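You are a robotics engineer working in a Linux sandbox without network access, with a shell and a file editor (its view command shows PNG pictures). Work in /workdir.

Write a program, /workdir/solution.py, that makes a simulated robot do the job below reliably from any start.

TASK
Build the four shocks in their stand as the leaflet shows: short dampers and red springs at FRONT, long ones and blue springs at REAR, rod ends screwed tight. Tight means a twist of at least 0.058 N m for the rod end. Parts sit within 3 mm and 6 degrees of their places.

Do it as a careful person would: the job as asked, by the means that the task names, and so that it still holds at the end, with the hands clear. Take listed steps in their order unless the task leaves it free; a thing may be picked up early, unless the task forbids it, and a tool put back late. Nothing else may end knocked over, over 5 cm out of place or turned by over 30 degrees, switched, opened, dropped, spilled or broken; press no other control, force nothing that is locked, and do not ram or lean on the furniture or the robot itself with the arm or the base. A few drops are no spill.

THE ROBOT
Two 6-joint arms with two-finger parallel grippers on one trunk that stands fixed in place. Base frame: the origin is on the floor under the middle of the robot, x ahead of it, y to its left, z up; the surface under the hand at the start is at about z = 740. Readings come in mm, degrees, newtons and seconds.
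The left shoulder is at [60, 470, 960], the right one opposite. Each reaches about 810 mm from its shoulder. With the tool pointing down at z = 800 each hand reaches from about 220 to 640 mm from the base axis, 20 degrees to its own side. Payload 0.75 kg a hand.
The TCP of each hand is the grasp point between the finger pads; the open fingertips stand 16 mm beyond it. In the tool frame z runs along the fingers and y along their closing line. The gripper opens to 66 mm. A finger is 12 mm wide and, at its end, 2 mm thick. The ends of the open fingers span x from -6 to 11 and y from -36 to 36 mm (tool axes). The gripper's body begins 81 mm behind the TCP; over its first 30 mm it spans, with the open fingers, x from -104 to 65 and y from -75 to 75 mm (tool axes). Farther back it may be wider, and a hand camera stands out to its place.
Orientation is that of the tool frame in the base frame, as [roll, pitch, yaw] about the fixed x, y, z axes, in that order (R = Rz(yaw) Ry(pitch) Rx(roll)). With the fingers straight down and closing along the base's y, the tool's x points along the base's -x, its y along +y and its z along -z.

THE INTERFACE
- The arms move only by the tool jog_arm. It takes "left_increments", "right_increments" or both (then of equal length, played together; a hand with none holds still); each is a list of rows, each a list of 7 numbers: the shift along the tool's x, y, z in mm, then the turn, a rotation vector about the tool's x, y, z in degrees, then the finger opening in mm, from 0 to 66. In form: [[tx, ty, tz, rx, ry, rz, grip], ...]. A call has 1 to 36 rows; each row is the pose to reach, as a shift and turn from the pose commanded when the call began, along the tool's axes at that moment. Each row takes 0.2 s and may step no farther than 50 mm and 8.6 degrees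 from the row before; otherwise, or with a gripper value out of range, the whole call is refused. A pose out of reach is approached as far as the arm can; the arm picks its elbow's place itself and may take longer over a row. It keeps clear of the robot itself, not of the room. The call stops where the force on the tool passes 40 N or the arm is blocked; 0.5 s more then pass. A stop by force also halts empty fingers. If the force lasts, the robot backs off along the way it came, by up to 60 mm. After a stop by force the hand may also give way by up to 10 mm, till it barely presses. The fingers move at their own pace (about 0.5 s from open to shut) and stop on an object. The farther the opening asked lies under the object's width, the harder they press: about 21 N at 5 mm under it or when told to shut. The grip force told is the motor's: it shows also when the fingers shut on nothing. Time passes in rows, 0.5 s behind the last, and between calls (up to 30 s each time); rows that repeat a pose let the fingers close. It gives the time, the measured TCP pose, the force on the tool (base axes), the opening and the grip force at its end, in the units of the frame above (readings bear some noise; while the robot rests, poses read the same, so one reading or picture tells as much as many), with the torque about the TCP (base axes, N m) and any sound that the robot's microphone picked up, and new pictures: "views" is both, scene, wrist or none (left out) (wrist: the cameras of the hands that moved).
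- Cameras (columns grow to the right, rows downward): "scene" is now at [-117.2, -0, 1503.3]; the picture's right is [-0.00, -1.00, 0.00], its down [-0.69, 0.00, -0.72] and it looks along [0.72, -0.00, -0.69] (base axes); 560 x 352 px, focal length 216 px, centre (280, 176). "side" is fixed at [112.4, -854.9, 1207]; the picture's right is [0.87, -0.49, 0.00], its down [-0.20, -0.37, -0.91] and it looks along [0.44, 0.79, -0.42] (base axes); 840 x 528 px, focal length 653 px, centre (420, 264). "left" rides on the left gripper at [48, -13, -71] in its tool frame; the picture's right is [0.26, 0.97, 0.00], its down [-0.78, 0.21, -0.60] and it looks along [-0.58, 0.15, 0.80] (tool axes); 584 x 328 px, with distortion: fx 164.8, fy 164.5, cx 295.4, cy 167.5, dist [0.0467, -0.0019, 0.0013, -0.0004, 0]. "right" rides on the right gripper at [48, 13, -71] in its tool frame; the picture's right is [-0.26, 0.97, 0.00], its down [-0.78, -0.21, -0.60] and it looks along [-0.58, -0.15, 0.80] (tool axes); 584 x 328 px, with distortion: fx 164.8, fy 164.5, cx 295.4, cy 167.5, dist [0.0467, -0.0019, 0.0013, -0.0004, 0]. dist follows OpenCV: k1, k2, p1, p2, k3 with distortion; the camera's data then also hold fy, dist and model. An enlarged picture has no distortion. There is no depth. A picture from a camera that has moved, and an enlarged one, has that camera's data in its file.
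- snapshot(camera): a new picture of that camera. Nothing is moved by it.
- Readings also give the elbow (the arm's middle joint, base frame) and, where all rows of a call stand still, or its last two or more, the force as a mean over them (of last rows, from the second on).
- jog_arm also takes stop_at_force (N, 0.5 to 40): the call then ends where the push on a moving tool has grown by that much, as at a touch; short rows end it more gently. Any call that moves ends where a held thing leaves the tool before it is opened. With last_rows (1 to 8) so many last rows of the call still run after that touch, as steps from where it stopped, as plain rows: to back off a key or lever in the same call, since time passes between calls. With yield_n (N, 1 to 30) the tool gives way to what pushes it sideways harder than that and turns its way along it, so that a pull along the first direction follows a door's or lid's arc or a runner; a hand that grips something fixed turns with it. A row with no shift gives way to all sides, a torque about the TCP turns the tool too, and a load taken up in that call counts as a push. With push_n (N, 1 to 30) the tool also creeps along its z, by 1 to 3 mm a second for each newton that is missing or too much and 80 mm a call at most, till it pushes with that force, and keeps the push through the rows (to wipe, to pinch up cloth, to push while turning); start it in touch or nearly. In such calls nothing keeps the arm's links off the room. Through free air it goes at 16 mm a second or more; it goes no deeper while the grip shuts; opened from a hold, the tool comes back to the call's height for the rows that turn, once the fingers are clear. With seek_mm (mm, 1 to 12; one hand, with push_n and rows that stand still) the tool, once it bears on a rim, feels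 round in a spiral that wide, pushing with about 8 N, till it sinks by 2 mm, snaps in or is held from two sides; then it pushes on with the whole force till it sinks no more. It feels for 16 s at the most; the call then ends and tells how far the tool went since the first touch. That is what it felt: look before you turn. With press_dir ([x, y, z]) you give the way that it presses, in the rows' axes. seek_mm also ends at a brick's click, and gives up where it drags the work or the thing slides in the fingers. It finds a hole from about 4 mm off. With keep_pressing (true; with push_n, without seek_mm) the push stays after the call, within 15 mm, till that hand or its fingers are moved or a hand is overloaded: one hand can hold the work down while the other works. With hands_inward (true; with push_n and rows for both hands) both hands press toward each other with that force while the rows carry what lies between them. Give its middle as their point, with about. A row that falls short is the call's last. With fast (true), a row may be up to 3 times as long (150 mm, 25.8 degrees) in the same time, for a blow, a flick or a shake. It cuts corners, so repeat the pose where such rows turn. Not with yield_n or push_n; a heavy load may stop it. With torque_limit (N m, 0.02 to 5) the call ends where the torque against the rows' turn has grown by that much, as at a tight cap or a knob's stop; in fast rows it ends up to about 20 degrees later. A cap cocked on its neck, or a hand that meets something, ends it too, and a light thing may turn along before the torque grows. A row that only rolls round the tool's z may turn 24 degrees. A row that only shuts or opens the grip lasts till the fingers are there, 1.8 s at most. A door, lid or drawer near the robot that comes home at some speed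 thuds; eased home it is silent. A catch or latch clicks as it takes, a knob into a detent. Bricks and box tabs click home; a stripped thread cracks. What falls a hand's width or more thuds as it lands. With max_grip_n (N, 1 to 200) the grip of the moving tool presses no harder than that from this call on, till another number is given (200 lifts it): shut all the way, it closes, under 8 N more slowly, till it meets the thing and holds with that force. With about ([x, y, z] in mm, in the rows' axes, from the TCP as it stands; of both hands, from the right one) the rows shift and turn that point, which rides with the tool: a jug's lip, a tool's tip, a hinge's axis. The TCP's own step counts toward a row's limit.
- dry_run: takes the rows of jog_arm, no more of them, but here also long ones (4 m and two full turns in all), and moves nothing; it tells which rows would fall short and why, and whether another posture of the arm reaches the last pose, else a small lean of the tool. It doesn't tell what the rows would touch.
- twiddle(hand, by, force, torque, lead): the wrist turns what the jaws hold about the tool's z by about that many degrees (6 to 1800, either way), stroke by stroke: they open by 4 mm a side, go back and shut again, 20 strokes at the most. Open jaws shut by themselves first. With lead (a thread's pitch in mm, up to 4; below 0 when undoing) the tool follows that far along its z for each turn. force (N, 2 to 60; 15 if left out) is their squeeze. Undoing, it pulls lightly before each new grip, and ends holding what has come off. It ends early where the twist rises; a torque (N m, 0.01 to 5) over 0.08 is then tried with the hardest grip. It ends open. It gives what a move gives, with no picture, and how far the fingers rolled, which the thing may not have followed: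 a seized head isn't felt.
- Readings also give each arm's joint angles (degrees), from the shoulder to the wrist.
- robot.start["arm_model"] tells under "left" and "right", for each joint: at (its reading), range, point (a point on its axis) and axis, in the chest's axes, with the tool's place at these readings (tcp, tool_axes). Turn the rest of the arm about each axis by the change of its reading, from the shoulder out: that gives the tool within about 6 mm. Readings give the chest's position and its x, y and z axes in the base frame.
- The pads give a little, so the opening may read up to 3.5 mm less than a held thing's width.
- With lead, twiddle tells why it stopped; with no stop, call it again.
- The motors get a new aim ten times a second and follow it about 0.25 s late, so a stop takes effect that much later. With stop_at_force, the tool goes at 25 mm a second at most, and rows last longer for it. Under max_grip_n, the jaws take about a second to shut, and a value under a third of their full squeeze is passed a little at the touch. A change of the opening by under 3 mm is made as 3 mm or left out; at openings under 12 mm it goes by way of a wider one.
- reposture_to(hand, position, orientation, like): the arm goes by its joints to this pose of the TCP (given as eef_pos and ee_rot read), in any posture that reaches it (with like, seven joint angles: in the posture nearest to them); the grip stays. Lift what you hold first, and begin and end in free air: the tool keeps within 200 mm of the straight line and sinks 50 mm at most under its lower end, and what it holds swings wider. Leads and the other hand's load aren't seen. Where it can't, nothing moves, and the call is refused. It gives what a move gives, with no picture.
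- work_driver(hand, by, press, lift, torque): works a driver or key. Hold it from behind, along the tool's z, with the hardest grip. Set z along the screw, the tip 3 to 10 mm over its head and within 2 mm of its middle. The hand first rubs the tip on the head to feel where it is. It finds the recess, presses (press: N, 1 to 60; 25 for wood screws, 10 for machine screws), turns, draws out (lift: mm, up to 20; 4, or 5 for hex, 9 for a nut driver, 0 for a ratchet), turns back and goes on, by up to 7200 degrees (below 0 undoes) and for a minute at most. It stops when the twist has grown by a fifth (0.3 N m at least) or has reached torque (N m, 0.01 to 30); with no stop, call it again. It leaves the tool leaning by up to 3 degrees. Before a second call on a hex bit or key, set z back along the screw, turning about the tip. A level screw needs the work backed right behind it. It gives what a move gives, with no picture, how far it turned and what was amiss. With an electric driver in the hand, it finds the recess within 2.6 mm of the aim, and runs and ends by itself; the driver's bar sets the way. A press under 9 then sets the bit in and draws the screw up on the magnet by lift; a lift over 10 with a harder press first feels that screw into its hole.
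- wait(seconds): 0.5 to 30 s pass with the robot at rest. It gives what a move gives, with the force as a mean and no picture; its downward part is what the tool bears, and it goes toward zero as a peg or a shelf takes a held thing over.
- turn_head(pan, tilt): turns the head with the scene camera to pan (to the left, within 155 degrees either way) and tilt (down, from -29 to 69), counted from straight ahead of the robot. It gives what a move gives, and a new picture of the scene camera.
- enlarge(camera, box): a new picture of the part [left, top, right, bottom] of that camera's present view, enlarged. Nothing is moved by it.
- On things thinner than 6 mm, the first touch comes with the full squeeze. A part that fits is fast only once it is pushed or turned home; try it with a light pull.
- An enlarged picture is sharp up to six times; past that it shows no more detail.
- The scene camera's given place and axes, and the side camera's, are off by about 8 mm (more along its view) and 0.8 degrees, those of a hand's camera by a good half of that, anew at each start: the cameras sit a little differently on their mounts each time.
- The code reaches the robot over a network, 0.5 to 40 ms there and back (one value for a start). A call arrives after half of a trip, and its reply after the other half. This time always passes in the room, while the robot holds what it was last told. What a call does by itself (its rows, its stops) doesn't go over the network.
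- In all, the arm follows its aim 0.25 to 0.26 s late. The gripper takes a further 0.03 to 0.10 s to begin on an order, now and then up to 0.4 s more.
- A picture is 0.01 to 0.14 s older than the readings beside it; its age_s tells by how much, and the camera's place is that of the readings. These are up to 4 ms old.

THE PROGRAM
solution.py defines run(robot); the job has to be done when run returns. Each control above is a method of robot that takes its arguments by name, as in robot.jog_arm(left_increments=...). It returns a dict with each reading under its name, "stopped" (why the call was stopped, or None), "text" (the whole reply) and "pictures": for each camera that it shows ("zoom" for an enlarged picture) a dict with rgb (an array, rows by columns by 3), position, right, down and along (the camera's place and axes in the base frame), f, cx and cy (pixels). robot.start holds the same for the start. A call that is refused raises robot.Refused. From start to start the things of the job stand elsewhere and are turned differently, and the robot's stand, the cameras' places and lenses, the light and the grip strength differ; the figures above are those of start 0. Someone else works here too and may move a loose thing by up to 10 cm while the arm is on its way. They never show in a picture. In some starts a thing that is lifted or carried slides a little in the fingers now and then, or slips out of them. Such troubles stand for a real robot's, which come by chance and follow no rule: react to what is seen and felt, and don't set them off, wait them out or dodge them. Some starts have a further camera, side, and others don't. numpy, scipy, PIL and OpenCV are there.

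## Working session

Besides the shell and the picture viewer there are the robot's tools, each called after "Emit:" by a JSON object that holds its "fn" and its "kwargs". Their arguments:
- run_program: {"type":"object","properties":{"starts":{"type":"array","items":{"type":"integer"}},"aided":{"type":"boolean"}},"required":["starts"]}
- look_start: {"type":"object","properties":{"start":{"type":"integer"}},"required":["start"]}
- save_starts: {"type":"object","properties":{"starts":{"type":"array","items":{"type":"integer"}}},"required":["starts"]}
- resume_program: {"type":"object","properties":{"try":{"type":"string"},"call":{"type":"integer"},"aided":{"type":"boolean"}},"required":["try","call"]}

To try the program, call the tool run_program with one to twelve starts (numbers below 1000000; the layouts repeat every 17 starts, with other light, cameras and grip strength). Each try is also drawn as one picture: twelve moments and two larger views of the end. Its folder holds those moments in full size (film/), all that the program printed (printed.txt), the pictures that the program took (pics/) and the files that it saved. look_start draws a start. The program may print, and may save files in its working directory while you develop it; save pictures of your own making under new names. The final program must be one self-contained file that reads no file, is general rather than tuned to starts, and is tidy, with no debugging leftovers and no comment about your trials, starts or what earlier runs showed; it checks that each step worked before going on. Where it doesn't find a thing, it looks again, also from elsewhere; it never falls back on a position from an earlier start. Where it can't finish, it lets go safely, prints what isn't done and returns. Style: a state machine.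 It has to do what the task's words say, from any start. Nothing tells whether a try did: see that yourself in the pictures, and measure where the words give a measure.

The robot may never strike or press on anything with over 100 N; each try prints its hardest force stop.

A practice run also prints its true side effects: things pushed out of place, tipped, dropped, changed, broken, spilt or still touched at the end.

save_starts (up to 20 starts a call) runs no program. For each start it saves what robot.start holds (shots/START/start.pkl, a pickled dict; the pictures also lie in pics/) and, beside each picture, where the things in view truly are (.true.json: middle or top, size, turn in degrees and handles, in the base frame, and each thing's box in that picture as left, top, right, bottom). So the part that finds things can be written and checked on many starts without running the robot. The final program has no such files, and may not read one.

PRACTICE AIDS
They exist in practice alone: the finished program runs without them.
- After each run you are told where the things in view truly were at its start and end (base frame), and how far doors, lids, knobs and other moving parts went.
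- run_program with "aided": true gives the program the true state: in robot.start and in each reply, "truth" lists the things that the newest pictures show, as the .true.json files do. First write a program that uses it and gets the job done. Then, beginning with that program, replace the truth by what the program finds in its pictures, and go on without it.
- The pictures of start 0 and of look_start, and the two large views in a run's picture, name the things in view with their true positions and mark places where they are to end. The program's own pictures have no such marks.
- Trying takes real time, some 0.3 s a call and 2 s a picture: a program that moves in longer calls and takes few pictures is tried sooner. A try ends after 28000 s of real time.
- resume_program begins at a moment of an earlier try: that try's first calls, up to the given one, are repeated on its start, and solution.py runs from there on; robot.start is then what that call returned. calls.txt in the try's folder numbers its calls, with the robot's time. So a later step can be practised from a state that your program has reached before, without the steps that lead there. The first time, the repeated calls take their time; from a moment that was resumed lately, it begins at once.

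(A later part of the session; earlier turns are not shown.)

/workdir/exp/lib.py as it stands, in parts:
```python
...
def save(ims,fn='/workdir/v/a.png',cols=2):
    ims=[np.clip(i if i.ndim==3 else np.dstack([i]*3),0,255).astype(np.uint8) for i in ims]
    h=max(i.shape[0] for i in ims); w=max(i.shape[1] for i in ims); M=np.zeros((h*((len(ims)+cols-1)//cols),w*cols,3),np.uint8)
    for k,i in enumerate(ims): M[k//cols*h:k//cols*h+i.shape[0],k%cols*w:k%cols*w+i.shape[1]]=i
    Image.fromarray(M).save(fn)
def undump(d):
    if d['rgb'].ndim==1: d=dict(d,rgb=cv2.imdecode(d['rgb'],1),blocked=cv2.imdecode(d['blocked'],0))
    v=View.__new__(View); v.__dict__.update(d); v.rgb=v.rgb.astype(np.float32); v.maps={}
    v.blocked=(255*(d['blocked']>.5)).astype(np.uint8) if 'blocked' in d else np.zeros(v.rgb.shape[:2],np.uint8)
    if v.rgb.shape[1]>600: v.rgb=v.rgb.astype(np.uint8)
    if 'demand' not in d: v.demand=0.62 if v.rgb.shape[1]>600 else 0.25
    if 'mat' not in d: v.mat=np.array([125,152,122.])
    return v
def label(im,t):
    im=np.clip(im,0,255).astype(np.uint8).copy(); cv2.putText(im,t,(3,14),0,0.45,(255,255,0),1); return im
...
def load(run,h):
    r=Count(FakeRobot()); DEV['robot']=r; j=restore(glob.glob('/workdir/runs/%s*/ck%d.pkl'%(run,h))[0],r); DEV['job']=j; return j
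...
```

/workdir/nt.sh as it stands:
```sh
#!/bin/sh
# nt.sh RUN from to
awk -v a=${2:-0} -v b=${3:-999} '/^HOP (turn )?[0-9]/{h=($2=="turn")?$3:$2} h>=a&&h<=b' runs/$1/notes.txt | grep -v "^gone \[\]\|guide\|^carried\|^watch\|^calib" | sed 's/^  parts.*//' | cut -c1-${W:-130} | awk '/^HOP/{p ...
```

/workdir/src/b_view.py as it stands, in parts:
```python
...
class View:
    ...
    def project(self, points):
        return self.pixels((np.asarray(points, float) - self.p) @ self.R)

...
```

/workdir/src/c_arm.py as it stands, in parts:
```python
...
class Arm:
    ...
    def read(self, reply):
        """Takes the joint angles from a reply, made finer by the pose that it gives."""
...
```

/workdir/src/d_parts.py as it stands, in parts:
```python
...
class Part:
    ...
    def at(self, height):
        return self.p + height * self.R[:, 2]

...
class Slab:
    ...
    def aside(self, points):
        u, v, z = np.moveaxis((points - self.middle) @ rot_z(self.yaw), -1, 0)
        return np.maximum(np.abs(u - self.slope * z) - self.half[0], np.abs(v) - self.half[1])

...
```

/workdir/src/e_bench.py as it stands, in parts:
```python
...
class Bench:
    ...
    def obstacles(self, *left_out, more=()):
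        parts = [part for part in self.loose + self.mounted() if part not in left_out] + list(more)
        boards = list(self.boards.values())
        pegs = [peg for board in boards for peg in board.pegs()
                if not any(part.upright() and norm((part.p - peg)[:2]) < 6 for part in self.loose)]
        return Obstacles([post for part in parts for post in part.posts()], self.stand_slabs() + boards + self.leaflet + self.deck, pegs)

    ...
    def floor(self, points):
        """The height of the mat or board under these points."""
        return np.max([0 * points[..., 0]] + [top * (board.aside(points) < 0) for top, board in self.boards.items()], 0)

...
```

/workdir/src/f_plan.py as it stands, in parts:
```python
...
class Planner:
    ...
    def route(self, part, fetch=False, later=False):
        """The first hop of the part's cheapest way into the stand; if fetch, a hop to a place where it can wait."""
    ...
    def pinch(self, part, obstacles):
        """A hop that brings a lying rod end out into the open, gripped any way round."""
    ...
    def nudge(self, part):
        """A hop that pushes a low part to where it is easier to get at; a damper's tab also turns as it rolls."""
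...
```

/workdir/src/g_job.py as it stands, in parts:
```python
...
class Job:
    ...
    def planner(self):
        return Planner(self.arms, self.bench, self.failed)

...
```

Emit:
{"fn": "run_program", "kwargs": {"starts": [68,69,70,71,77,80,83,84]}}

```text
start 68: the program ran to its end; ended at 2843 s after 2206 calls; force stops 0; side effects: none; picture: runs/060_start68/film.png
truly, at the start (base frame, mm): short damper middle [596.0, 191.0, 801.0], turned -100.0 degrees; red spring middle [484.0, 225.0, 769.0], turned -122.0 degrees; spring cup middle [481.0, -481.0, 747.0], turned -16.0 degrees; short damper middle [597.0, 287.0, 801.0], turned -93.0 degrees; red spring middle [359.0, 242.0, 769.0], turned -51.0 degrees; spring cup middle [553.0, -74.0, 747.0], turned 103.0 degrees; long damper middle [596.0, 239.0, 809.0], turned -86.0 degrees; blue spring middle [400.0, 164.0, 777.0], turned 67.0 degrees; spring cup middle [305.0, -265.0, 747.0], turned -77.0 degrees; long damper middle [595.0, 143.0, 809.0], turned -79.0 degrees; blue spring middle [509.0, 155.0, 777.0], turned 105.0 degrees; spring cup middle [447.0, -57.0, 747.0], turned -5.0 degrees; rod end middle [545.0, -289.0, 766.0], turned -97.0 degrees; rod end middle [549.0, -331.0, 766.0], turned -87.0 degrees; rod end middle [553.0, -372.0, 766.0], turned -77.0 degrees; rod end middle [579.0, -476.0, 745.0], turned -148.0 degrees
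truly, at the end (base frame, mm): short damper middle [505.0, 34.0, 805.0], turned -89.0 degrees; red spring middle [505.0, 35.0, 814.0], turned -116.0 degrees; spring cup middle [505.0, -134.0, 862.0], turned 82.0 degrees; short damper middle [505.0, -22.0, 805.0], turned -90.0 degrees; red spring middle [505.0, -22.0, 814.0], turned -148.0 degrees; spring cup middle [505.0, -78.0, 862.0], turned 137.0 degrees; long damper middle [505.0, -78.0, 813.0], turned -93.0 degrees; blue spring middle [505.0, -78.0, 822.0], turned -11.0 degrees; spring cup middle [505.0, -22.0, 846.0], turned 71.0 degrees; long damper middle [505.0, -134.0, 813.0], turned -93.0 degrees; blue spring middle [505.0, -134.0, 822.0], turned 52.0 degrees; spring cup middle [505.0, 34.0, 846.0], turned 65.0 degrees; rod end middle [505.0, -78.0, 881.0], turned -46.0 degrees; rod end middle [505.0, -134.0, 881.0], turned -52.0 degrees; rod end middle [505.0, 34.0, 865.0], turned 95.0 degrees; rod end middle [505.0, -22.0, 866.0], turned -95.0 degrees
hops 23 calls 2206 1423 s cpu 100 mem 313 ['place the rod end has slid too far in the fingers'] [] []

start 69: the program ran to its end; ended at 2751 s after 2076 calls; force stops 0; side effects: none; picture: runs/060_start69/film.png
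truly, at the start (base frame, mm): short damper middle [596.0, 293.0, 801.0], turned -102.0 degrees; red spring middle [441.0, 344.0, 769.0], turned -120.0 degrees; spring cup middle [392.0, -359.0, 747.0], turned -53.0 degrees; short damper middle [600.0, 389.0, 801.0], turned -95.0 degrees; red spring middle [374.0, 322.0, 769.0], turned -57.0 degrees; spring cup middle [597.0, -228.0, 747.0], turned -47.0 degrees; long damper middle [598.0, 341.0, 809.0], turned -88.0 degrees; blue spring middle [344.0, 189.0, 777.0], turned 20.0 degrees; spring cup middle [602.0, 122.0, 747.0], turned -13.0 degrees; long damper middle [594.0, 245.0, 809.0], turned -81.0 degrees; blue spring middle [425.0, 287.0, 777.0], turned -10.0 degrees; spring cup middle [417.0, -38.0, 747.0], turned 115.0 degrees; rod end middle [522.0, -143.0, 766.0], turned -97.0 degrees; rod end middle [526.0, -185.0, 766.0], turned -87.0 degrees; rod end middle [512.0, -223.0, 759.0], turned -139.0 degrees; rod end middle [516.0, -313.0, 745.0], turned 177.0 degrees
truly, at the end (base frame, mm): short damper middle [505.0, 78.0, 805.0], turned -92.0 degrees; red spring middle [505.0, 134.0, 814.0], turned -24.0 degrees; spring cup middle [505.0, 22.0, 862.0], turned -179.0 degrees; short damper middle [505.0, 134.0, 805.0], turned -93.0 degrees; red spring middle [505.0, 78.0, 814.0], turned 58.0 degrees; spring cup middle [505.0, -34.0, 862.0], turned -30.0 degrees; long damper middle [505.0, 22.0, 813.0], turned -94.0 degrees; blue spring middle [504.0, -34.0, 822.0], turned 69.0 degrees; spring cup middle [505.0, 134.0, 846.0], turned 64.0 degrees; long damper middle [505.0, -34.0, 813.0], turned -94.0 degrees; blue spring middle [505.0, 22.0, 822.0], turned 118.0 degrees; spring cup middle [505.0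, 78.0, 846.0], turned 117.0 degrees; rod end middle [505.0, -34.0, 881.0], turned -29.0 degrees; rod end middle [505.0, 22.0, 882.0], turned -19.0 degrees; rod end middle [505.0, 78.0, 865.0], turned -123.0 degrees; rod end middle [505.0, 134.0, 865.0], turned -164.0 degrees
hops 20 calls 2076 1399 s cpu 97 mem 309 [] [] []

start 70: the program ran to its end; ended at 2695 s after 2452 calls; force stops 0; side effects: none; picture: runs/060_start70/film.png
truly, at the start (base frame, mm): short damper middle [579.0, 208.0, 801.0], turned -92.0 degrees; red spring middle [384.0, 177.0, 769.0], turned -61.0 degrees; spring cup middle [573.0, 73.0, 747.0], turned 161.0 degrees; short damper middle [567.0, 303.0, 801.0], turned -85.0 degrees; red spring middle [529.0, 420.0, 769.0], turned 0.0 degrees; spring cup middle [566.0, -348.0, 747.0], turned 82.0 degrees; long damper middle [573.0, 255.0, 809.0], turned -78.0 degrees; blue spring middle [450.0, 200.0, 777.0], turned 44.0 degrees; spring cup middle [317.0, -309.0, 747.0], turned 107.0 degrees; long damper middle [585.0, 160.0, 809.0], turned -71.0 degrees; blue spring middle [351.0, 360.0, 777.0], turned 151.0 degrees; spring cup middle [449.0, -130.0, 747.0], turned -70.0 degrees; rod end middle [632.0, -136.0, 759.0], turned -139.0 degrees; rod end middle [627.0, -195.0, 766.0], turned -96.0 degrees; rod end middle [624.0, -237.0, 766.0], turned -86.0 degrees; rod end middle [619.0, -311.0, 747.0], turned 170.0 degrees
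truly, at the end (base frame, mm): short damper middle [505.0, 134.0, 805.0], turned -94.0 degrees; red spring middle [505.0, 78.0, 814.0], turned -3.0 degrees; spring cup middle [506.0, 22.0, 862.0], turned 133.0 degrees; short damper middle [505.0, 78.0, 805.0], turned -94.0 degrees; red spring middle [505.0, 134.0, 814.0], turned 24.0 degrees; spring cup middle [505.0, 134.0, 846.0], turned -156.0 degrees; long damper middle [505.0, -34.0, 813.0], turned -94.0 degrees; blue spring middle [505.0, 22.0, 822.0], turned 7.0 degrees; spring cup middle [505.0, 78.0, 846.0], turned 25.0 degrees; long damper middle [505.0, 22.0, 813.0], turned -90.0 degrees; blue spring middle [505.0, -35.0, 822.0], turned 18.0 degrees; spring cup middle [505.0, -34.0, 862.0], turned -103.0 degrees; rod end middle [505.0, 134.0, 865.0], turned -136.0 degrees; rod end middle [505.0, -34.0, 881.0], turned -23.0 degrees; rod end middle [505.0, 78.0, 865.0], turned 39.0 degrees; rod end middle [619.0, -311.0, 747.0], turned 170.0 degrees
Not done: shock 3 from the front lacks its rod end.
hops 24 calls 2452 1481 s cpu 160 mem 456 ['pick something is in the way of the rod end'] [] []

start 71: the program ran to its end; ended at 2998 s after 3038 calls; force stops 1, the hardest at 40 N; side effects: rod end on the floor; picture: runs/060_start71/film.png
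truly, at the start (base frame, mm): short damper middle [605.0, 248.0, 801.0], turned -100.0 degrees; red spring middle [645.0, 128.0, 769.0], turned -111.0 degrees; spring cup middle [712.0, -239.0, 747.0], turned 115.0 degrees; short damper middle [606.0, 344.0, 801.0], turned -93.0 degrees; red spring middle [503.0, 310.0, 769.0], turned 16.0 degrees; spring cup middle [496.0, 50.0, 747.0], turned 97.0 degrees; long damper middle [605.0, 296.0, 809.0], turned -86.0 degrees; blue spring middle [425.0, 101.0, 777.0], turned 51.0 degrees; spring cup middle [389.0, -129.0, 747.0], turned 166.0 degrees; long damper middle [604.0, 200.0, 809.0], turned -79.0 degrees; blue spring middle [468.0, 249.0, 777.0], turned 110.0 degrees; spring cup middle [518.0, -366.0, 747.0], turned 93.0 degrees; rod end middle [573.0, -176.0, 766.0], turned -80.0 degrees; rod end middle [597.0, -200.0, 759.0], turned 76.0 degrees; rod end middle [631.0, -299.0, 759.0], turned -52.0 degrees; rod end middle [625.0, -433.0, 745.0], turned 135.0 degrees
truly, at the end (base frame, mm): short damper middle [555.0, 84.0, 805.0], turned -90.0 degrees; red spring middle [555.0, 85.0, 814.0], turned -57.0 degrees; spring cup middle [555.0, -84.0, 862.0], turned 155.0 degrees; short damper middle [555.0, 28.0, 805.0], turned -93.0 degrees; red spring middle [555.0, 28.0, 814.0], turned 137.0 degrees; spring cup middle [555.0, 84.0, 846.0], turned 122.0 degrees; long damper middle [555.0, -84.0, 813.0], turned -94.0 degrees; blue spring middle [555.0, -84.0, 822.0], turned 47.0 degrees; spring cup middle [555.0, 28.0, 846.0], turned -157.0 degrees; long damper middle [555.0, -28.0, 813.0], turned -90.0 degrees; blue spring middle [555.0, -28.0, 822.0], turned 6.0 degrees; spring cup middle [555.0, -28.0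, 862.0], turned 17.0 degrees; rod end middle [555.0, -84.0, 881.0], turned -56.0 degrees; rod end middle [555.0, 84.0, 865.0], turned 107.0 degrees; rod end middle [555.0, 28.0, 867.0], turned -160.0 degrees; rod end middle [-104.0, -496.0, 7.0], turned 127.0 degrees
Not done: shock 3 from the front lacks its rod end.
hops 32 calls 3038 1701 s cpu 192 mem 488 ['carry the right arm was held up: stopped in row 24 (right hand): the held thing le', 'pick the left arm was held up: stopped in row 5 (left hand): the force on the tool', 'recover it found no way there; nothing moved', 'survey the right arm was held up: it fell short'] ['STOPPED 1250 stopped in row 24 (right hand): the held thing left the tool; the commanded pose is now the measu', "SOUND 1250 heard: thud, thud, thud ['travel', 'swing', 'glide', 'send']", "SOUND 1251 heard: thud ['run', 'run', 'recover', 'squeeze']", 'STOPPED 2402 stopped in row 5 (left hand): the force on the tool passed its limit at 40 N (the readings are fr'] []

start 77: the program ran to its end; ended at 2805 s after 2245 calls; force stops 0; side effects: none; picture: runs/060_start77/film.png
truly, at the start (base frame, mm): short damper middle [577.0, 307.0, 801.0], turned -107.0 degrees; red spring middle [596.0, 176.0, 769.0], turned -132.0 degrees; spring cup middle [611.0, -16.0, 747.0], turned 43.0 degrees; short damper middle [591.0, 402.0, 801.0], turned -100.0 degrees; red spring middle [474.0, 404.0, 769.0], turned 18.0 degrees; spring cup middle [406.0, 73.0, 747.0], turned 103.0 degrees; long damper middle [584.0, 355.0, 809.0], turned -93.0 degrees; blue spring middle [598.0, 118.0, 777.0], turned -97.0 degrees; spring cup middle [353.0, -209.0, 747.0], turned 39.0 degrees; long damper middle [570.0, 260.0, 809.0],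 turned -86.0 degrees; blue spring middle [443.0, 345.0, 777.0], turned 141.0 degrees; spring cup middle [499.0, -317.0, 747.0], turned 11.0 degrees; rod end middle [576.0, -97.0, 745.0], turned -165.0 degrees; rod end middle [643.0, -217.0, 766.0], turned -111.0 degrees; rod end middle [629.0, -257.0, 766.0], turned -101.0 degrees; rod end middle [604.0, -301.0, 759.0], turned -152.0 degrees
truly, at the end (base frame, mm): short damper middle [505.0, 78.0, 805.0], turned -93.0 degrees; red spring middle [504.0, 78.0, 814.0], turned -32.0 degrees; spring cup middle [505.0, 22.0, 862.0], turned 125.0 degrees; short damper middle [505.0, 134.0, 805.0], turned -93.0 degrees; red spring middle [505.0, 133.0, 814.0], turned 26.0 degrees; spring cup middle [505.0, -35.0, 862.0], turned 70.0 degrees; long damper middle [505.0, 22.0, 813.0], turned -91.0 degrees; blue spring middle [505.0, 22.0, 822.0], turned -85.0 degrees; spring cup middle [505.0, 77.0, 846.0], turned 57.0 degrees; long damper middle [505.0, -34.0, 813.0], turned -93.0 degrees; blue spring middle [505.0, -35.0, 822.0], turned -73.0 degrees; spring cup middle [505.0, 134.0, 846.0], turned 57.0 degrees; rod end middle [505.0, 134.0, 865.0], turned -127.0 degrees; rod end middle [505.0, 22.0, 882.0], turned -178.0 degrees; rod end middle [505.0, -34.0, 881.0], turned -45.0 degrees; rod end middle [505.0, 78.0, 865.0], turned -128.0 degrees
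hops 23 calls 2245 1496 s cpu 101 mem 311 [] [] []

start 80: the program ran to its end; ended at 2835 s after 2164 calls; force stops 0; side effects: none; picture: runs/060_start80/film.png
truly, at the start (base frame, mm): short damper middle [568.0, 147.0, 801.0], turned -97.0 degrees; red spring middle [466.0, 200.0, 769.0], turned 94.0 degrees; spring cup middle [369.0, -395.0, 747.0], turned -72.0 degrees; short damper middle [564.0, 243.0, 801.0], turned -90.0 degrees; red spring middle [567.0, 418.0, 769.0], turned 130.0 degrees; spring cup middle [399.0, 3.0, 747.0], turned -110.0 degrees; long damper middle [566.0, 195.0, 809.0], turned -83.0 degrees; blue spring middle [348.0, 76.0, 777.0], turned 47.0 degrees; spring cup middle [498.0, -188.0, 747.0], turned 66.0 degrees; long damper middle [569.0, 100.0, 809.0], turned -76.0 degrees; blue spring middle [514.0, 329.0, 777.0], turned 152.0 degrees; spring cup middle [417.0, -321.0, 747.0], turned -69.0 degrees; rod end middle [586.0, -163.0, 745.0], turned -162.0 degrees; rod end middle [593.0, -242.0, 766.0], turned -94.0 degrees; rod end middle [575.0, -294.0, 759.0], turned -6.0 degrees; rod end middle [562.0, -367.0, 745.0], turned 19.0 degrees
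truly, at the end (base frame, mm): short damper middle [505.0, 84.0, 805.0], turned -90.0 degrees; red spring middle [505.0, 28.0, 814.0], turned -155.0 degrees; spring cup middle [505.0, 28.0, 846.0], turned 177.0 degrees; short damper middle [505.0, 28.0, 805.0], turned -94.0 degrees; red spring middle [505.0, 84.0, 814.0], turned 112.0 degrees; spring cup middle [505.0, 84.0, 846.0], turned -66.0 degrees; long damper middle [505.0, -84.0, 813.0], turned -90.0 degrees; blue spring middle [505.0, -85.0, 822.0], turned 51.0 degrees; spring cup middle [505.0, -84.0, 862.0], turned 52.0 degrees; long damper middle [505.0, -28.0, 813.0], turned -93.0 degrees; blue spring middle [505.0, -29.0, 822.0], turned -72.0 degrees; spring cup middle [505.0, -28.0, 862.0], turned -132.0 degrees; rod end middle [505.0, -28.0, 882.0], turned 1.0 degrees; rod end middle [505.0, -84.0, 881.0], turned -46.0 degrees; rod end middle [505.0, 28.0, 865.0], turned 77.0 degrees; rod end middle [505.0, 84.0, 865.0], turned 42.0 degrees
hops 22 calls 2164 1476 s cpu 110 mem 312 [] [] []

start 83: the program ran to its end; ended at 2821 s after 2237 calls; force stops 0; side effects: none; picture: runs/060_start83/film.png
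truly, at the start (base frame, mm): short damper middle [569.0, 220.0, 801.0], turned -111.0 degrees; red spring middle [445.0, 241.0, 769.0], turned -101.0 degrees; spring cup middle [574.0, -54.0, 747.0], turned 89.0 degrees; short damper middle [589.0, 314.0, 801.0], turned -104.0 degrees; red spring middle [480.0, 347.0, 769.0], turned -9.0 degrees; spring cup middle [435.0, -255.0, 747.0], turned -145.0 degrees; long damper middle [579.0, 267.0, 809.0], turned -97.0 degrees; blue spring middle [348.0, 80.0, 777.0], turned 37.0 degrees; spring cup middle [481.0, -306.0, 747.0], turned -163.0 degrees; long damper middle [558.0, 173.0, 809.0], turned -90.0 degrees; blue spring middle [409.0, 158.0, 777.0], turned 114.0 degrees; spring cup middle [363.0, -373.0, 747.0], turned -34.0 degrees; rod end middle [570.0, -168.0, 745.0], turned 71.0 degrees; rod end middle [588.0, -321.0, 766.0], turned -94.0 degrees; rod end middle [587.0, -363.0, 766.0], turned -84.0 degrees; rod end middle [586.0, -405.0, 766.0], turned -74.0 degrees
truly, at the end (base frame, mm): short damper middle [505.0, 34.0, 805.0], turned -94.0 degrees; red spring middle [505.0, 34.0, 814.0], turned -33.0 degrees; spring cup middle [505.0, -78.0, 862.0], turned 87.0 degrees; short damper middle [505.0, -22.0, 805.0], turned -94.0 degrees; red spring middle [505.0, -22.0, 814.0], turned 116.0 degrees; spring cup middle [505.0, -22.0, 846.0], turned -36.0 degrees; long damper middle [505.0, -78.0, 813.0], turned -94.0 degrees; blue spring middle [504.0, -78.0, 822.0], turned -1.0 degrees; spring cup middle [505.0, -134.0, 862.0], turned -112.0 degrees; long damper middle [505.0, -134.0, 813.0], turned -93.0 degrees; blue spring middle [505.0, -134.0, 822.0], turned 123.0 degrees; spring cup middle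 [505.0, 34.0, 846.0], turned 178.0 degrees; rod end middle [505.0, 34.0, 865.0], turned 48.0 degrees; rod end middle [505.0, -22.0, 865.0], turned -71.0 degrees; rod end middle [505.0, -134.0, 881.0], turned -51.0 degrees; rod end middle [505.0, -78.0, 881.0], turned -58.0 degrees
hops 23 calls 2237 1398 s cpu 90 mem 302 [] [] []

start 84: the program ran to its end; ended at 3017 s after 2428 calls; force stops 0; side effects: none; picture: runs/060_start84/film.png
truly, at the start (base frame, mm): short damper middle [563.0, 230.0, 801.0], turned -110.0 degrees; red spring middle [383.0, 235.0, 769.0], turned -79.0 degrees; spring cup middle [459.0, -351.0, 747.0], turned -62.0 degrees; short damper middle [582.0, 324.0, 801.0], turned -103.0 degrees; red spring middle [500.0, 396.0, 769.0], turned -14.0 degrees; spring cup middle [535.0, -193.0, 747.0], turned -132.0 degrees; long damper middle [572.0, 277.0, 809.0], turned -96.0 degrees; blue spring middle [377.0, 136.0, 777.0], turned 45.0 degrees; spring cup middle [406.0, 7.0, 747.0], turned 88.0 degrees; long damper middle [553.0, 183.0, 809.0], turned -89.0 degrees; blue spring middle [417.0, 189.0, 777.0], turned 112.0 degrees; spring cup middle [710.0, -220.0, 747.0], turned -35.0 degrees; rod end middle [588.0, -82.0, 745.0], turned 66.0 degrees; rod end middle [570.0, -293.0, 766.0], turned -81.0 degrees; rod end middle [578.0, -334.0, 766.0], turned -71.0 degrees; rod end middle [602.0, -371.0, 759.0], turned 120.0 degrees
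truly, at the end (base frame, mm): short damper middle [505.0, 84.0, 805.0], turned -93.0 degrees; red spring middle [505.0, 27.0, 814.0], turned 49.0 degrees; spring cup middle [505.0, 84.0, 846.0], turned 123.0 degrees; short damper middle [505.0, 28.0, 805.0], turned -93.0 degrees; red spring middle [505.0, 85.0, 814.0], turned -57.0 degrees; spring cup middle [505.0, -28.0, 862.0], turned -158.0 degrees; long damper middle [505.0, -28.0, 813.0], turned -94.0 degrees; blue spring middle [505.0, -28.0, 822.0], turned -17.0 degrees; spring cup middle [505.0, -84.0, 862.0], turned 95.0 degrees; long damper middle [505.0, -84.0, 813.0], turned -91.0 degrees; blue spring middle [505.0, -85.0, 822.0], turned -144.0 degrees; spring cup middle [505.0, 28.0, 846.0], turned -38.0 degrees; rod end middle [505.0, 84.0, 865.0], turned -131.0 degrees; rod end middle [505.0, -28.0, 881.0], turned -71.0 degrees; rod end middle [505.0, -84.0, 881.0], turned -60.0 degrees; rod end middle [505.0, 28.0, 865.0], turned 29.0 degrees
hops 23 calls 2428 1545 s cpu 100 mem 312 [] [] []
```

```bash
cd /workdir; cat > tq.sh <<'E'
#!/bin/bash
for r in "$@"; do echo "== $r"; grep -A1 "^screwed" $r/notes.txt | grep "|" | python3 -c "
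import sys,re
for l in sys.stdin:
    l=re.sub(r'\[([^\]]*)\]',lambda m:'%d*'%round(sum(map(int,m.group(1).split('/')))/len(m.group(1).split('/'))),l.strip()); S=l.split(' | '); o=[]
    for s in S:
        if 'MET' in s:
            w=s.split(); o.append('%s %s %s/%s'%(w[0],'F' if float(w[2][1:].split('/')[0])<10.5 else 'R',','.join(w[3][1:].replace('*','').split(',')[-3:]),w[4][3:]))
    print(len(S),' | '.join(o))"; done
E
chmod +x tq.sh; ./tq.sh runs/060_* | tr '\n' ';' | sed 's/;==/\n==/g'; echo; grep -h "^cupoff" runs/060*/notes.txt | awk '{printf "%s ",$3}'; echo; grep -h "^open" runs/060*/notes.txt | awk '{printf "%d\n",$2/2+.5}' | sort -n | uniq -c | awk '{printf "%d:%d ",$2*2,$1}'; echo;  W=130 ./nt.sh 060_start70 20 99 | cut -c1-500;  W=130 ./nt.sh 060_start71 17 99 | cut -c1-420
```

```text
== runs/060_start68;25 85>39 R 6,6,8/6 | 48>37 R 0,1,7/7;25 85>46 R 2,3,6/6 | 55>44 R -3,0,11/6;26 2>-90 R 8/6 | 2>-83 F -1,-2,8/6 | 2>-70 F 0,-6,9/5 | -61>-90 F -1,0,7/6;19 1>-91 R 4/3 | 1>-84 F -1,2,6/4 | -75>-90 F 0,1,6/4
== runs/060_start69;25 92>86 R 7/5 | 95>59 R 4,4,6/5;22 92>59 F -4,-4,5/4 | 92>72 R -4,-4,8/4 | 81>70 R -2,-6,4/4;26 2>-63 F 0,0,11/7 | 3>-37 R 4,6,9/6 | -28>-35 R 2,6/7;26 2>-83 F 1,1,11/11 | 2>-76 R 8,7,12/10 | -67>-78 R 1,1,11/11
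== runs/060_start70;27 92>0 F 4/4 | 92>13 R 1,0,8/4 | 92>73 R -2,0,3/2 | 82>67 R -2,1,5/3;27 10>-82 R 10/9 | 10>-10 R -2,4,6/5 | -1>-51 R 7,6,9/7 | -42>-53 R -2,3,9/7;27 10>-82 R 8/7 | 10>-69 F 0,1,7/6 | 10>-43 R 6,3,7/6 | -34>-48 R -2,3,10/7
== runs/060_start71;25 85>46 R 2,4,6/5 | 55>32 R 2,2,14/6;24 10>-76 F 0,-2,6/5 | -67>-77 F 3,4,6/5;15 2>-90 R 14/6 | 2>-90 R 9/8 | 2>-90 R 10/8 | -81>-92 R 0,5,13/9;5 2>-70 R -2,-3,6/4 | -61>-72 R 0,-4,8/4
== runs/060_start77;25 93>53 R 0,0,4/3 | 62>43 R 3,2,7/3;22 92>7 F -6,-7,4/3 | 16>1 F -1,2,4/3;25 10>-23 R 0,0,6/6 | -14>-40 R 3,6,8/7;27 3>-83 R 5,-1,12/10 | 2>-50 R 0,1,5/4 | 2>-30 R 0,2,5/5 | -21>-40 R 0,4,5/5
== runs/060_start80;25 93>40 R 5,6,8/7 | 49>38 R -3,4,9/7;25 2>-43 R 1,4,7/5 | -34>-54 R 4,4,6/6;27 2>-90 R 3,4,8/7 | -11>-83 F 0,1,8/7 | 2>-83 R 1,2,8/7 | -4>-90 F -5,-6,9/7 | -81>-102 F 5,0,14/7;23 92>0 R 2,6,8/6 | 80>13 F -4,-1,8/6 | 22>0 F 2,2,7/6
== runs/060_start83;25 85>39 R 4,5,8/6 | 48>37 R 1,2,8/6;25 85>33 R 2,3,6/6 | 42>31 R 0,2,7/6;25 93>14 R 6,6,11/8 | 23>16 R -1,13/8;26 2>-57 F -5,-3,3/2 | 3>-50 R 0,1,2/2 | -41>-44 R 4/2
== runs/060_start84;25 85>20 R 7,6,12/8 | 29>18 R 2,3,8/8;25 93>21 R 7,6,9/8 | 30>16 R 5,8,12/9;27 10>-82 R 8/6 | 10>-49 F -7,-2,8/5 | 10>-43 R 5,6,7/6 | -34>-45 R -1,1,7/6;25 10>-62 R 3,2,7/4 | -53>-64 R -5,0,6/4;
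0.34 0.39 0.48 0.36 0.52 0.22 0.10 0.45 0.19 0.17 0.45 0.39 0.19 0.25 0.25 0.60 0.14 0.24 0.57 0.10 0.25 0.47 0.40 0.08 0.44 0.34 0.39 0.49 0.25 0.32 0.19 
36:1 38:23 40:1 42:36 44:1 46:7 48:70 

HOP 20 e(354,-68) L -60/25>8/25#0 c1 @1668; sight 0.99 1.0 (0,-0.5,-0.2) (0,0,-10.8); reach 0.59; grip 12.7; gauge 0.97 1.0 (-0.9,-1.2,0.2) (1.6,0.2,3.8); wide 0.57; depth 2.0 17:(0.8,-0.5,1.1)(2.2,0.2,-2.0); first (-0.4,-2.3,-0.6) 12.7; screwed 26 2 ;    10>-82 e0.5 g7.2/7.2 t-3 | 10>-82 e0.2 g12.7/12.7 t-1 | 10>-82 e1.0 g7.0/6.9 t-5 | 10>-82 e0.9 g12.7/12.7 t1 | 10>-82 e0.5 g7.2; seated 0.99 0.90 (0.2,-0.4,-0.2) 0.13; cupoff 0.89 0.45; 
HOP 21 e_(613,-309) RP12 82/25>75/25(414,-138)_ c63 @1993; sight 0.56 0.97 (0.3,-0.2,0.1) (0,0,0.8); reach 3.5; TROUBLE pick something is in the way of the rod end; search 10 []; search 10 []; search 6 []; 

HOP 17 e_(630,-427) R 45/5>45/5(355,-210)_ c28 @1179; sight 0.94 0.99 (0.1,0,0.0) (0,0,0.1); reach 2.4; grip 13.8; wide 0.59; laid 1.0; open 37.8; search 2 []; 
HOP 18 e_(355,-211) R 55/-40>-60/55(355,-140) c16 @1241; sight 0.92 0.99 (-0.1,-0.2,-0.4) (0,0,-0.4); reach 0.36; grip 13.4; STOPPED 1250 stopped in row 24 (right hand): the held thing left the tool; the commanded pose is now the measured one ['run', 'car; SOUND 1250 heard: thud, thud, thud ['travel', 'swing', 'glide', 'send']; TROUBLE carry the right arm was held up: stopped in row 24 (right hand): the held thing le
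HOP 19 e_(603,-201) R -15/15>90/15(355,-140)_ c35 @1425; sight 0.97 1.0 (-0.8,-0.5,-0.4) (0,0,1.7); reach 1.0; grip 12.2; wide 0.13; laid 0.50; open 38.4; search 10 [('rod end', 1)]; 
HOP 20 e_(355,-139) R 86/-40>-30/55(420,-70) c17 @1626; sight 0.95 0.98 (-0.1,0,-0.2) (0,0,-0.3); reach 0.59; grip 12.5; gauge 0.98 0.95 (-2.6,-3.1,-0.4) (-11.1,6.7,0.2); gauge 0.98 0.99 (0,0.1,0) (0.4,-0.6,-5.3); wide 0.26; depth 0.08 39:(0.6,-0.3,1.7)(0.5,-2.5,-0.1); open 37.8; check 0.95 1.0 (1.2,-2.9,-1.7) (-0.2,0.2,-2.9); 
HOP 21 e(421,-72) L -30/35>8/35#0 c3 @1674; sight 0.99 1.0 (0.8,1.8,-0.2) (0,0.0,-0.2); reach 0.35; grip 12.5; gauge 0.93 0.99 (-0.6,-1.3,0.2) (0.6,-2.9,4.9); wide 2.0; depth 1.6 20:(-0.1,-0.2,2.4)(2.5,0.3,-1.6); first (-0.4,-1.1,-0.2) 12.5; screwed 23 2 ;    10>-82 e1.0 g7.4/7.4 t1 | 10>-82 e1.7 g12.5/12.5 t[6/-2/10/3] | 10>-82 e1.0 g7.0/6.7 t2 | 10>-82 e1.4 g12.5/12.5 t1 | 10>-82 e0; seated 1.00 0.98 (0,-0.3,-0.1) 
HOP 22 e_(626,-302) RP4 38/15>45/15(410,-150)_ c53 @1951; sight 0.87 0.88 (-0.4,-1.1,-0.3) (0,0,-0.1); reach 0.60; grip 9.9; wide 2.1; laid 0.89; open 45.8; search 10 [('rod end', 1)]; 
HOP 23 e_(409,-150) R 44/-5>-150/-5(355,-210)_ c37 @2151; sight 0.86 0.96 (-0.1,0.1,-0.2) (0,0,-0.1); reach 0.38; grip 12.5; wide 2.0; laid 0.26; open 37.8; search 10 [('rod end', 1)]; 
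HOP 24 e_(354,-211) R 41/-40>90/55(420,70) c23 @2351; sight 0.95 0.99 (-0.1,-0.3,-0.4) (0,0,-0.2); reach 0.41; grip 13.4; gauge 0.94 0.97 (0.3,-4.3,-0.5) (-0.5,-1.2,6.6); wide 1.3; depth 0.19 44:(-0.7,-0.6,1.1)(1.1,0.5,-0.2); open 37.8; check 1.00 0.81 (-1.6,0.7,1.4) (0.6,-2.1,-2.6); 
HOP 25 e(418,70) R 90/40>90/40#2 c9 @2396; sight 0.99 0.99 (2.2,0,-0.1) (0,0,-36.2); 
HOP 26 e(420,70) L -126/45>0/45#1 c10 @2400; NEAR 1.6 ['<module>', 'run', 'run', 'pick']; STOPPED 2402 stopped in row 5 (left hand): the force on the tool passed its limit at 40 N (the readings are from after the stop) (; TROUBLE pick the left arm was held up: stopped in row 5 (left hand): the force on the tool passed its limit at 40 N (the readings ; TROUBLE recover it found no way there; nothing moved; NEAR 44.2 ['
HOP 27 e(420,70) L 54/40>0/40#1 c18 @2419; sight 0.99 1.0 (0.1,0.3,-0.3) (0,0,48.1); 
HOP 28 e(420,70) L -78/45>0/45#1 c11 @2423; sight 0.99 1.0 (0,-0.6,0) (0,0,2.7); reach 0.36; grip 12.5; NEAR 63.0 ['run', 'run', 'place', 'watch']; gauge 0.83 0.77 (1.4,0.1,-1.9) (0.1,4.2,2.0); wide 0.59; depth 1.4 16:(0.6,-0.2,1.4)(1.8,0.5,-1.4); NEAR 74.6 ['run', 'start_thread', 'park', 'go_to']; first (0.9,-0.9,0.3) 12.5; screwed 14 2 ;    2>-90 e0.8 g7.4/7.0 t-1 | 2>-90 e1.0 g12.5/12.5 t[10/15/16/17] MET6 | -81>-
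```

```bash
cd /workdir; grep "^  parts" runs/060_start70/notes.txt | cut -c1-300| tail -5; sed -n '/^HOP 28/,$p' runs/060_start71/notes.txt | grep -v "guide\|parts\|^gone" | sed 's/ e[0-9.]* g[0-9.]*\// /g' | cut -c1-900 | sed -n '9,18p'; python3 - <<'E'
exec(open('/workdir/exp/lib.py').read())
ims=[]
for run,names in (('060_start70',['h21 sight']),('060_start71',['h18 sight','h28 down','h28 seated'])):
    P=pickle.load(open('/workdir/runs/%s/log.pkl'%run,'rb'))[0]
    for k,(d,pts,*_) in P.items():
        if any(n in k+' ' for n in names):
            v=undump(d); I=v.rgb.clip(0,255).astype(np.uint8).copy()
            if pts is not None:
                for u in v.project(pts): cv2.circle(I,tuple(np.clip(u*16,-1e6,1e6).astype(int).tolist()),12,(255,0,255),-1,cv2.LINE_AA,4)
            ims.append(label(cv2.resize(I[::-1,::-1],None,fx=.75,fy=.75,interpolation=cv2.INTER_AREA),run[-2:]+' '+k))
save(ims,cols=4)
E
```

```text
  parts d(567,303,60) d(579,208,60) D(573,255,68) D(585,160,68) c(449,-129,7) c(573,73,7) c(566,-347,7) s(384,177,28) e(624,-236,26) e(627,-194,26) e_(631,-135,18) s(529,420,28) S(450,200,37) S(351,360,37) c(316,-309,6) e_(619,-310,6)
  parts d(567,303,60) d(579,208,60) D(573,255,68) D(585,160,68) c(449,-129,7) c(566,-347,7) s(384,177,28) e(624,-236,26) e(627,-194,26) s(529,420,28) S(450,200,37) S(351,360,37) c(316,-309,6) e_(619,-310,6) c(422,-71,7) e_(420,-211,4)
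  parts e_(619,-310,6)
  parts e_(619,-310,6)
  parts e_(621,-310,5)
wide 0.59
depth 1.4 16:(0.6,-0.2,1.4)(1.8,0.5,-1.4)
NEAR 74.6 ['run', 'start_thread', 'park', 'go_to']
first (0.9,-0.9,0.3) 12.5
screwed 14 2 
   2>-90 7.0 t-1 | 2>-90 12.5 t[10/15/16/17] MET6 | -81>-99 12.5 t-3,[6/7/5/3],1,[3/3/4/3],[3/-1/1/3] | -7>-90 6.7 t2 | 2>-90 12.5 t1 | 2>-90 7.4 t-4 | 2>-90 12.5 t4 | 2>-90 7.0 t[5/6/5/8] | 2>-90 12.5 t3 | 2>-90 7.0 t3 | 2>-90 12.5 t[10/5/8/13] MET8 | -81>-99 12.5 t2,[7/3/6/6],2,[6/7/4/9],1 | -7>-90 6.7 t[5/4/3/6] | 2>-90 12.5 t[11/13/7/10] MET8 | -81>-92 12.5 t0,[10/5/1/5],[11/13/12/15] MET9
watch 60.0 200.0 8.3 0.00
seated 0.95 0.98 (0.5,-0.6,1.9) 0.43
cupoff 0.92 0.25
screwed 4 2 
```

View /workdir/v/a.png

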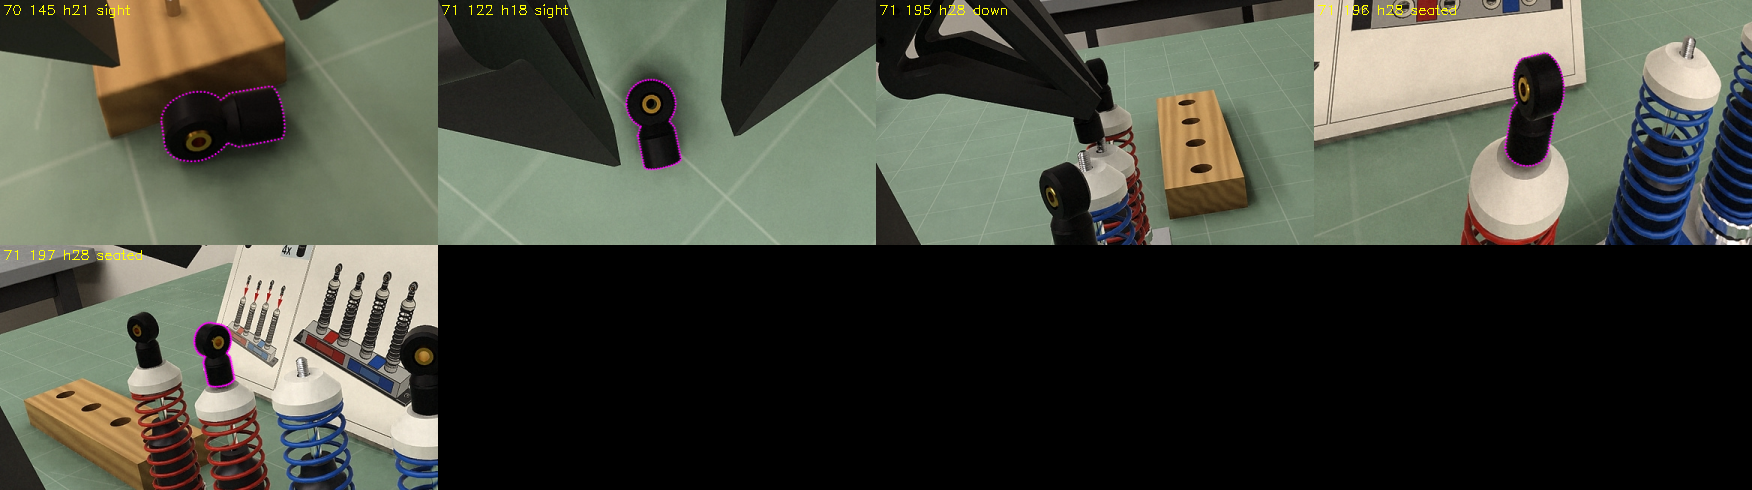

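```bash
cd /workdir; sed -n '/^screwed 4 2/,$p' runs/060_start71/notes.txt | grep -v "guide\|parts\|^gone" | sed 's/ e[0-9.]* g[0-9.]*\// /g' | cut -c1-700 | sed -n '2,5p'; grep -h "^seated" runs/060*/notes.txt | sed 's/.*,\(.*\)).*/\1/' | sort -n | tr '\n' ' '; cat > exp/p70.py <<'E'
exec(open('/workdir/exp/lib.py').read())
for h in (21,22,23):
    j=load('060_start70',h); B=j.bench; P=j.planner()
    for part in B.loose:
        print(h,part,part.p,part.R[:,2],part.R[:,0],'floor',part.floor(),[(b.middle,b.yaw,b.half,float(b.aside(part.at(12)))) for t,b in B.boards.items() if t<20])
        print(P.route(part).cost,P.pinch(part,B.obstacles(part)).cost,P.nudge(part).cost)
E
python3 exp/p70.py
```

```text
   4>-90 9.3 t[7/0/3/0],-5,-2,-1,-1,-2,-6,2,-3,-5,-3,-3,2,0 | 2>-90 12.5 t-5,-7,-3,0,-3,-1,0,-4,-2,0,-6,-1,-2,0 | 2>-90 7.4 t-11,-9,-7,-5,-4,-9,-6,-4,-10,-6,-3,-6,2,2 | 2>-70 12.5 t-2,[3/-5/-3/-4],-3,-2,-3,-3,-5,1,[3/-3/-4/-3],-3,[6/2/9/8] MET4 | -61>-72 12.5 t0,-4,[2/8/9/11] MET4
watch 60.0 200.0 8.3 0.00
seated 0.99 1.0 (0.1,-0.4,1.2) 0.21
cupoff 0.94 0.25
-0.5 -0.5 -0.4 -0.4 -0.4 -0.3 -0.3 -0.3 -0.3 -0.2 -0.2 -0.2 -0.2 -0.2 -0.2 -0.1 -0.1 -0.1 -0.1 -0.1 0.1 0.1 0.1 0.2 0.3 0.5 0.6 0.7 1.1 1.2 1.9 21 rod end [ 631.9  -313.05    5.07] [-0.98  0.17  0.09] [-0.17 -0.98 -0.  ] floor 0.0 [(array([ 625.74, -215.22,    0.  ]), -3.8140792846679688, array([23.53, 86.31]), 9.605423032413213)]
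1001.6729660764079 12.849110129404714 1000.0
22 rod end [ 631.88 -313.03    5.06] [-0.98  0.17  0.09] [-0.17 -0.99 -0.  ] floor 0.0 [(array([ 624.15, -217.78,    0.  ]), -3.8140792846679688, array([23.45, 86.14]), 7.146968584484455)]
1001.6729660764449 1000.0 1000.0
23 rod end [ 631.91 -312.89    5.16] [-0.98  0.16  0.09] [-0.16 -0.99 -0.  ] floor 0.0 [(array([ 624.15, -218.94,    0.  ]), -3.8140792846679688, array([23.37, 86.98]), 5.107048073826036)]
1001.6729660764445 1000.0 1000.0
```

```bash
cd /workdir; cat > exp/tm.py <<'E'
import re,sys
run,n=sys.argv[1],int(sys.argv[2]); last=int(sys.argv[3]) if len(sys.argv)>3 else 9
L=open('/workdir/runs/%s/notes.txt'%run).read().split('\n'); idx=[i for i,l in enumerate(L) if l.startswith('screwed')]; i=idx[n]
print([l for l in L[:i] if l.startswith('HOP')][-1],L[i],[l for l in L[i:i+8] if l.startswith('seated')])
l=re.sub(r'\[([^\]]*)\]',lambda m:'%d*'%round(sum(map(int,m.group(1).split('/')))/len(m.group(1).split('/'))),L[i+1].strip())
for s in l.split(' | ')[-last:]:
    w=s.split(); print('%8s %5s %-10s'%tuple(w[:3]),''.join('%3s'%x.replace('*','') for x in w[3][1:].split(',')),*w[4:])
E
python3 exp/tm.py 060_start69 1; python3 exp/tm.py 060_start77 1 7; python3 exp/tm.py 060_start68 3 6;  python3 exp/tm.py 060_start80 3 7; python3 exp/tm.py 060_start83 3 7;python3 exp/tm.py 060_start84 2 7
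```

```text
HOP 14 e(526,-184) R 4/45>90/45#2 c11 @1030 screwed 21 2  ['seated 0.99 0.96 (-0.3,0.6,0.7) 0.50']
    92>0  e2.4 g12.5/12.5  -2
    92>0  e0.8 g7.8/7.5    -1
    92>0  e0.3 g12.7/12.7  -4
    92>0  e1.0 g7.8/7.5    -4 -3 -1 -4 -4 -2 -3 -1 -3  1  1 -4 -2  0
    92>0  e0.7 g12.7/12.7  -6 -1 -6 -2 -3  0  2 -2 -3  0 -4 -6 -4 -5
   92>59  e1.0 g7.8/7.8    -2 -1 -4 -4  5 MET4
    68>0  e1.0 g7.3/7.3    -7 -1 -3 -1 -3 -2 -7 -5 -5 -2 -4  1 -2 -5 -4 -3 -3 -1
   92>72  e1.2 g12.7/12.7  -4 -4  8 MET4
   81>70  e0.9 g12.7/12.7  -2 -6  4 MET4
HOP 17 e(643,-217) R -33/45>90/45#2 c13 @1228 screwed 21 2  ['seated 1.00 0.85 (0.0,0.6,0.5) 0.42']
   92>-0  e1.1 g12.6/12.6   3
    92>0  e0.8 g7.3/7.1   -10 -7 -7 -4 -4 -6  0 -2 -3 -1 -4 -6 -5 -3
    92>0  e1.4 g12.6/12.6  -8 -8 -7 -3 -1 -4 -2 -4 -4 -3 -5 -3 -3 -3
    92>0  e1.1 g7.3/7.3    -4 -8 -7 -7 -3 -5 -4 -3 -2 -6 -2 -5 -3 -3
    92>0  e0.5 g12.6/12.6  -2 -4 -6 -3 -3  0 -4 -3 -1 -5 -7 -2 -2 -2
    92>7  e1.0 g7.8/7.6    -1 -6 -5 -4 -5 -3 -6 -4 -6-10 -6 -7  4 MET3
    16>1  e1.3 g6.9/6.9     3 -1  2  4 MET3
HOP 22 e(354,-140) L -45/40>0/40#1 c11 @1980 screwed 18 2  ['seated 0.97 0.95 (0.1,-0.8,1.1) 0.63']
  -8>-91  e1.0 g9.2/9.2     1
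   1>-91  e4.9 g11.5/11.5  -6
   1>-91  e0.5 g7.6/7.4     2
   1>-91  e0.8 g12.4/12.4   3
   1>-84  e1.4 g7.1/7.1    -5 -9 -3 -8 -3 -7 -3 -2 -8 -1 -1  2  6 MET4
 -75>-90  e1.5 g9.7/9.7     3  0  1  6 MET4
HOP 21 e(357,72) R 105/30>90/30#2 c3 @1925 screwed 22 2  ['seated 0.92 0.93 (-0.2,0.3,0.1) 1.2']
    92>0  e1.5 g8.0/7.7     3  1 -2 -2  0 -5  1 -3 -1 -3 -1  1  0  1
    92>0  e1.0 g12.6/12.6  -6 -2 -2  1 -1  0 -2 -3 -3 -3 -3 -2  1 -2
    92>0  e0.7 g7.3/7.3    -6 -2  1 -3  1 -6 -4  3 -1 -2  0 -5  0 -4
    92>0  e1.3 g12.6/12.2  -3 -2 -3  0 -2 -2 -2 -4 -1  0  1  2  6  8 MET6
   9>-12  e1.6 g12.6/12.6  -2  0 -3 -1  1 -4
   80>13  e1.8 g8.8/8.0    -5 -1 -1 -1 -4 -2  0 -4 -1  8 MET6
    22>0  e1.3 g7.3/7.3    -1 -1  2  2  2  7 MET6
HOP 22 e(420,-70) L -30/30>0/30#0 c2 @1933 screwed 25 2  ['seated 0.99 0.75 (-0.2,-0.5,0.6) 0.47']
   2>-90  e1.4 g12.5/12.5  -2 -5 -5 -3 -7 -3 -4 -7 -4 -7 -7 -3  0 -2
   2>-57  e0.8 g7.2/7.2    -8 -2 -5 -5 -6 -7 -5 -3  3 MET2
 -48>-90  e1.1 g7.0/7.0    -5-10-10 -6 -7 -4 -8-11 -3  0 -2
   2>-90  e1.1 g12.7/12.5  -6 -4 -8 -3 -6 -8 -8 -5 -3 -7 -1 -3 -4 -6
   2>-89  e1.4 g7.0/7.0    -4 -9 -9 -8 -6 -8 -8 -8 -2 -3 -2 -3 -1  1
   3>-50  e1.6 g12.5/12.5  -5 -1  0  0 -2  0  1  2 MET2
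 -41>-44  e1.7 g12.7/12.5   4 MET2
HOP 19 e(353,-71) L -60/25>8/25#0 c1 @1592 screwed 26 2  ['seated 0.99 0.93 (-0.1,-0.3,-0.3) 0.42']
  10>-82  e1.4 g12.7/12.7  -3 -3 -2 -6 -1 -3 -1 -2 -6 -3 -6  2 -5 -4
  10>-82  e1.0 g7.4/7.4    -1 -1 -3 -3 -3 -1 -4 -2 -4 -3 -1  2  2 -3
  10>-82  e1.0 g12.9/12.7   1  1 -4 -2 -6 -3  2  0 -3 -3 -1 -1  3 -5
  10>-49  e1.3 g7.4/7.4     0  0 -1 -4  0 -3 -7 -2  8 MET5
 -40>-82  e1.8 g7.1/6.9     0 -1 -3 -2  0  0 -3  4  3  0 -3
  10>-43  e1.1 g12.7/12.9   3  4  2  2  4  5  6  7 MET6
 -34>-45  e1.4 g12.7/12.9  -1  1  7 MET6
```

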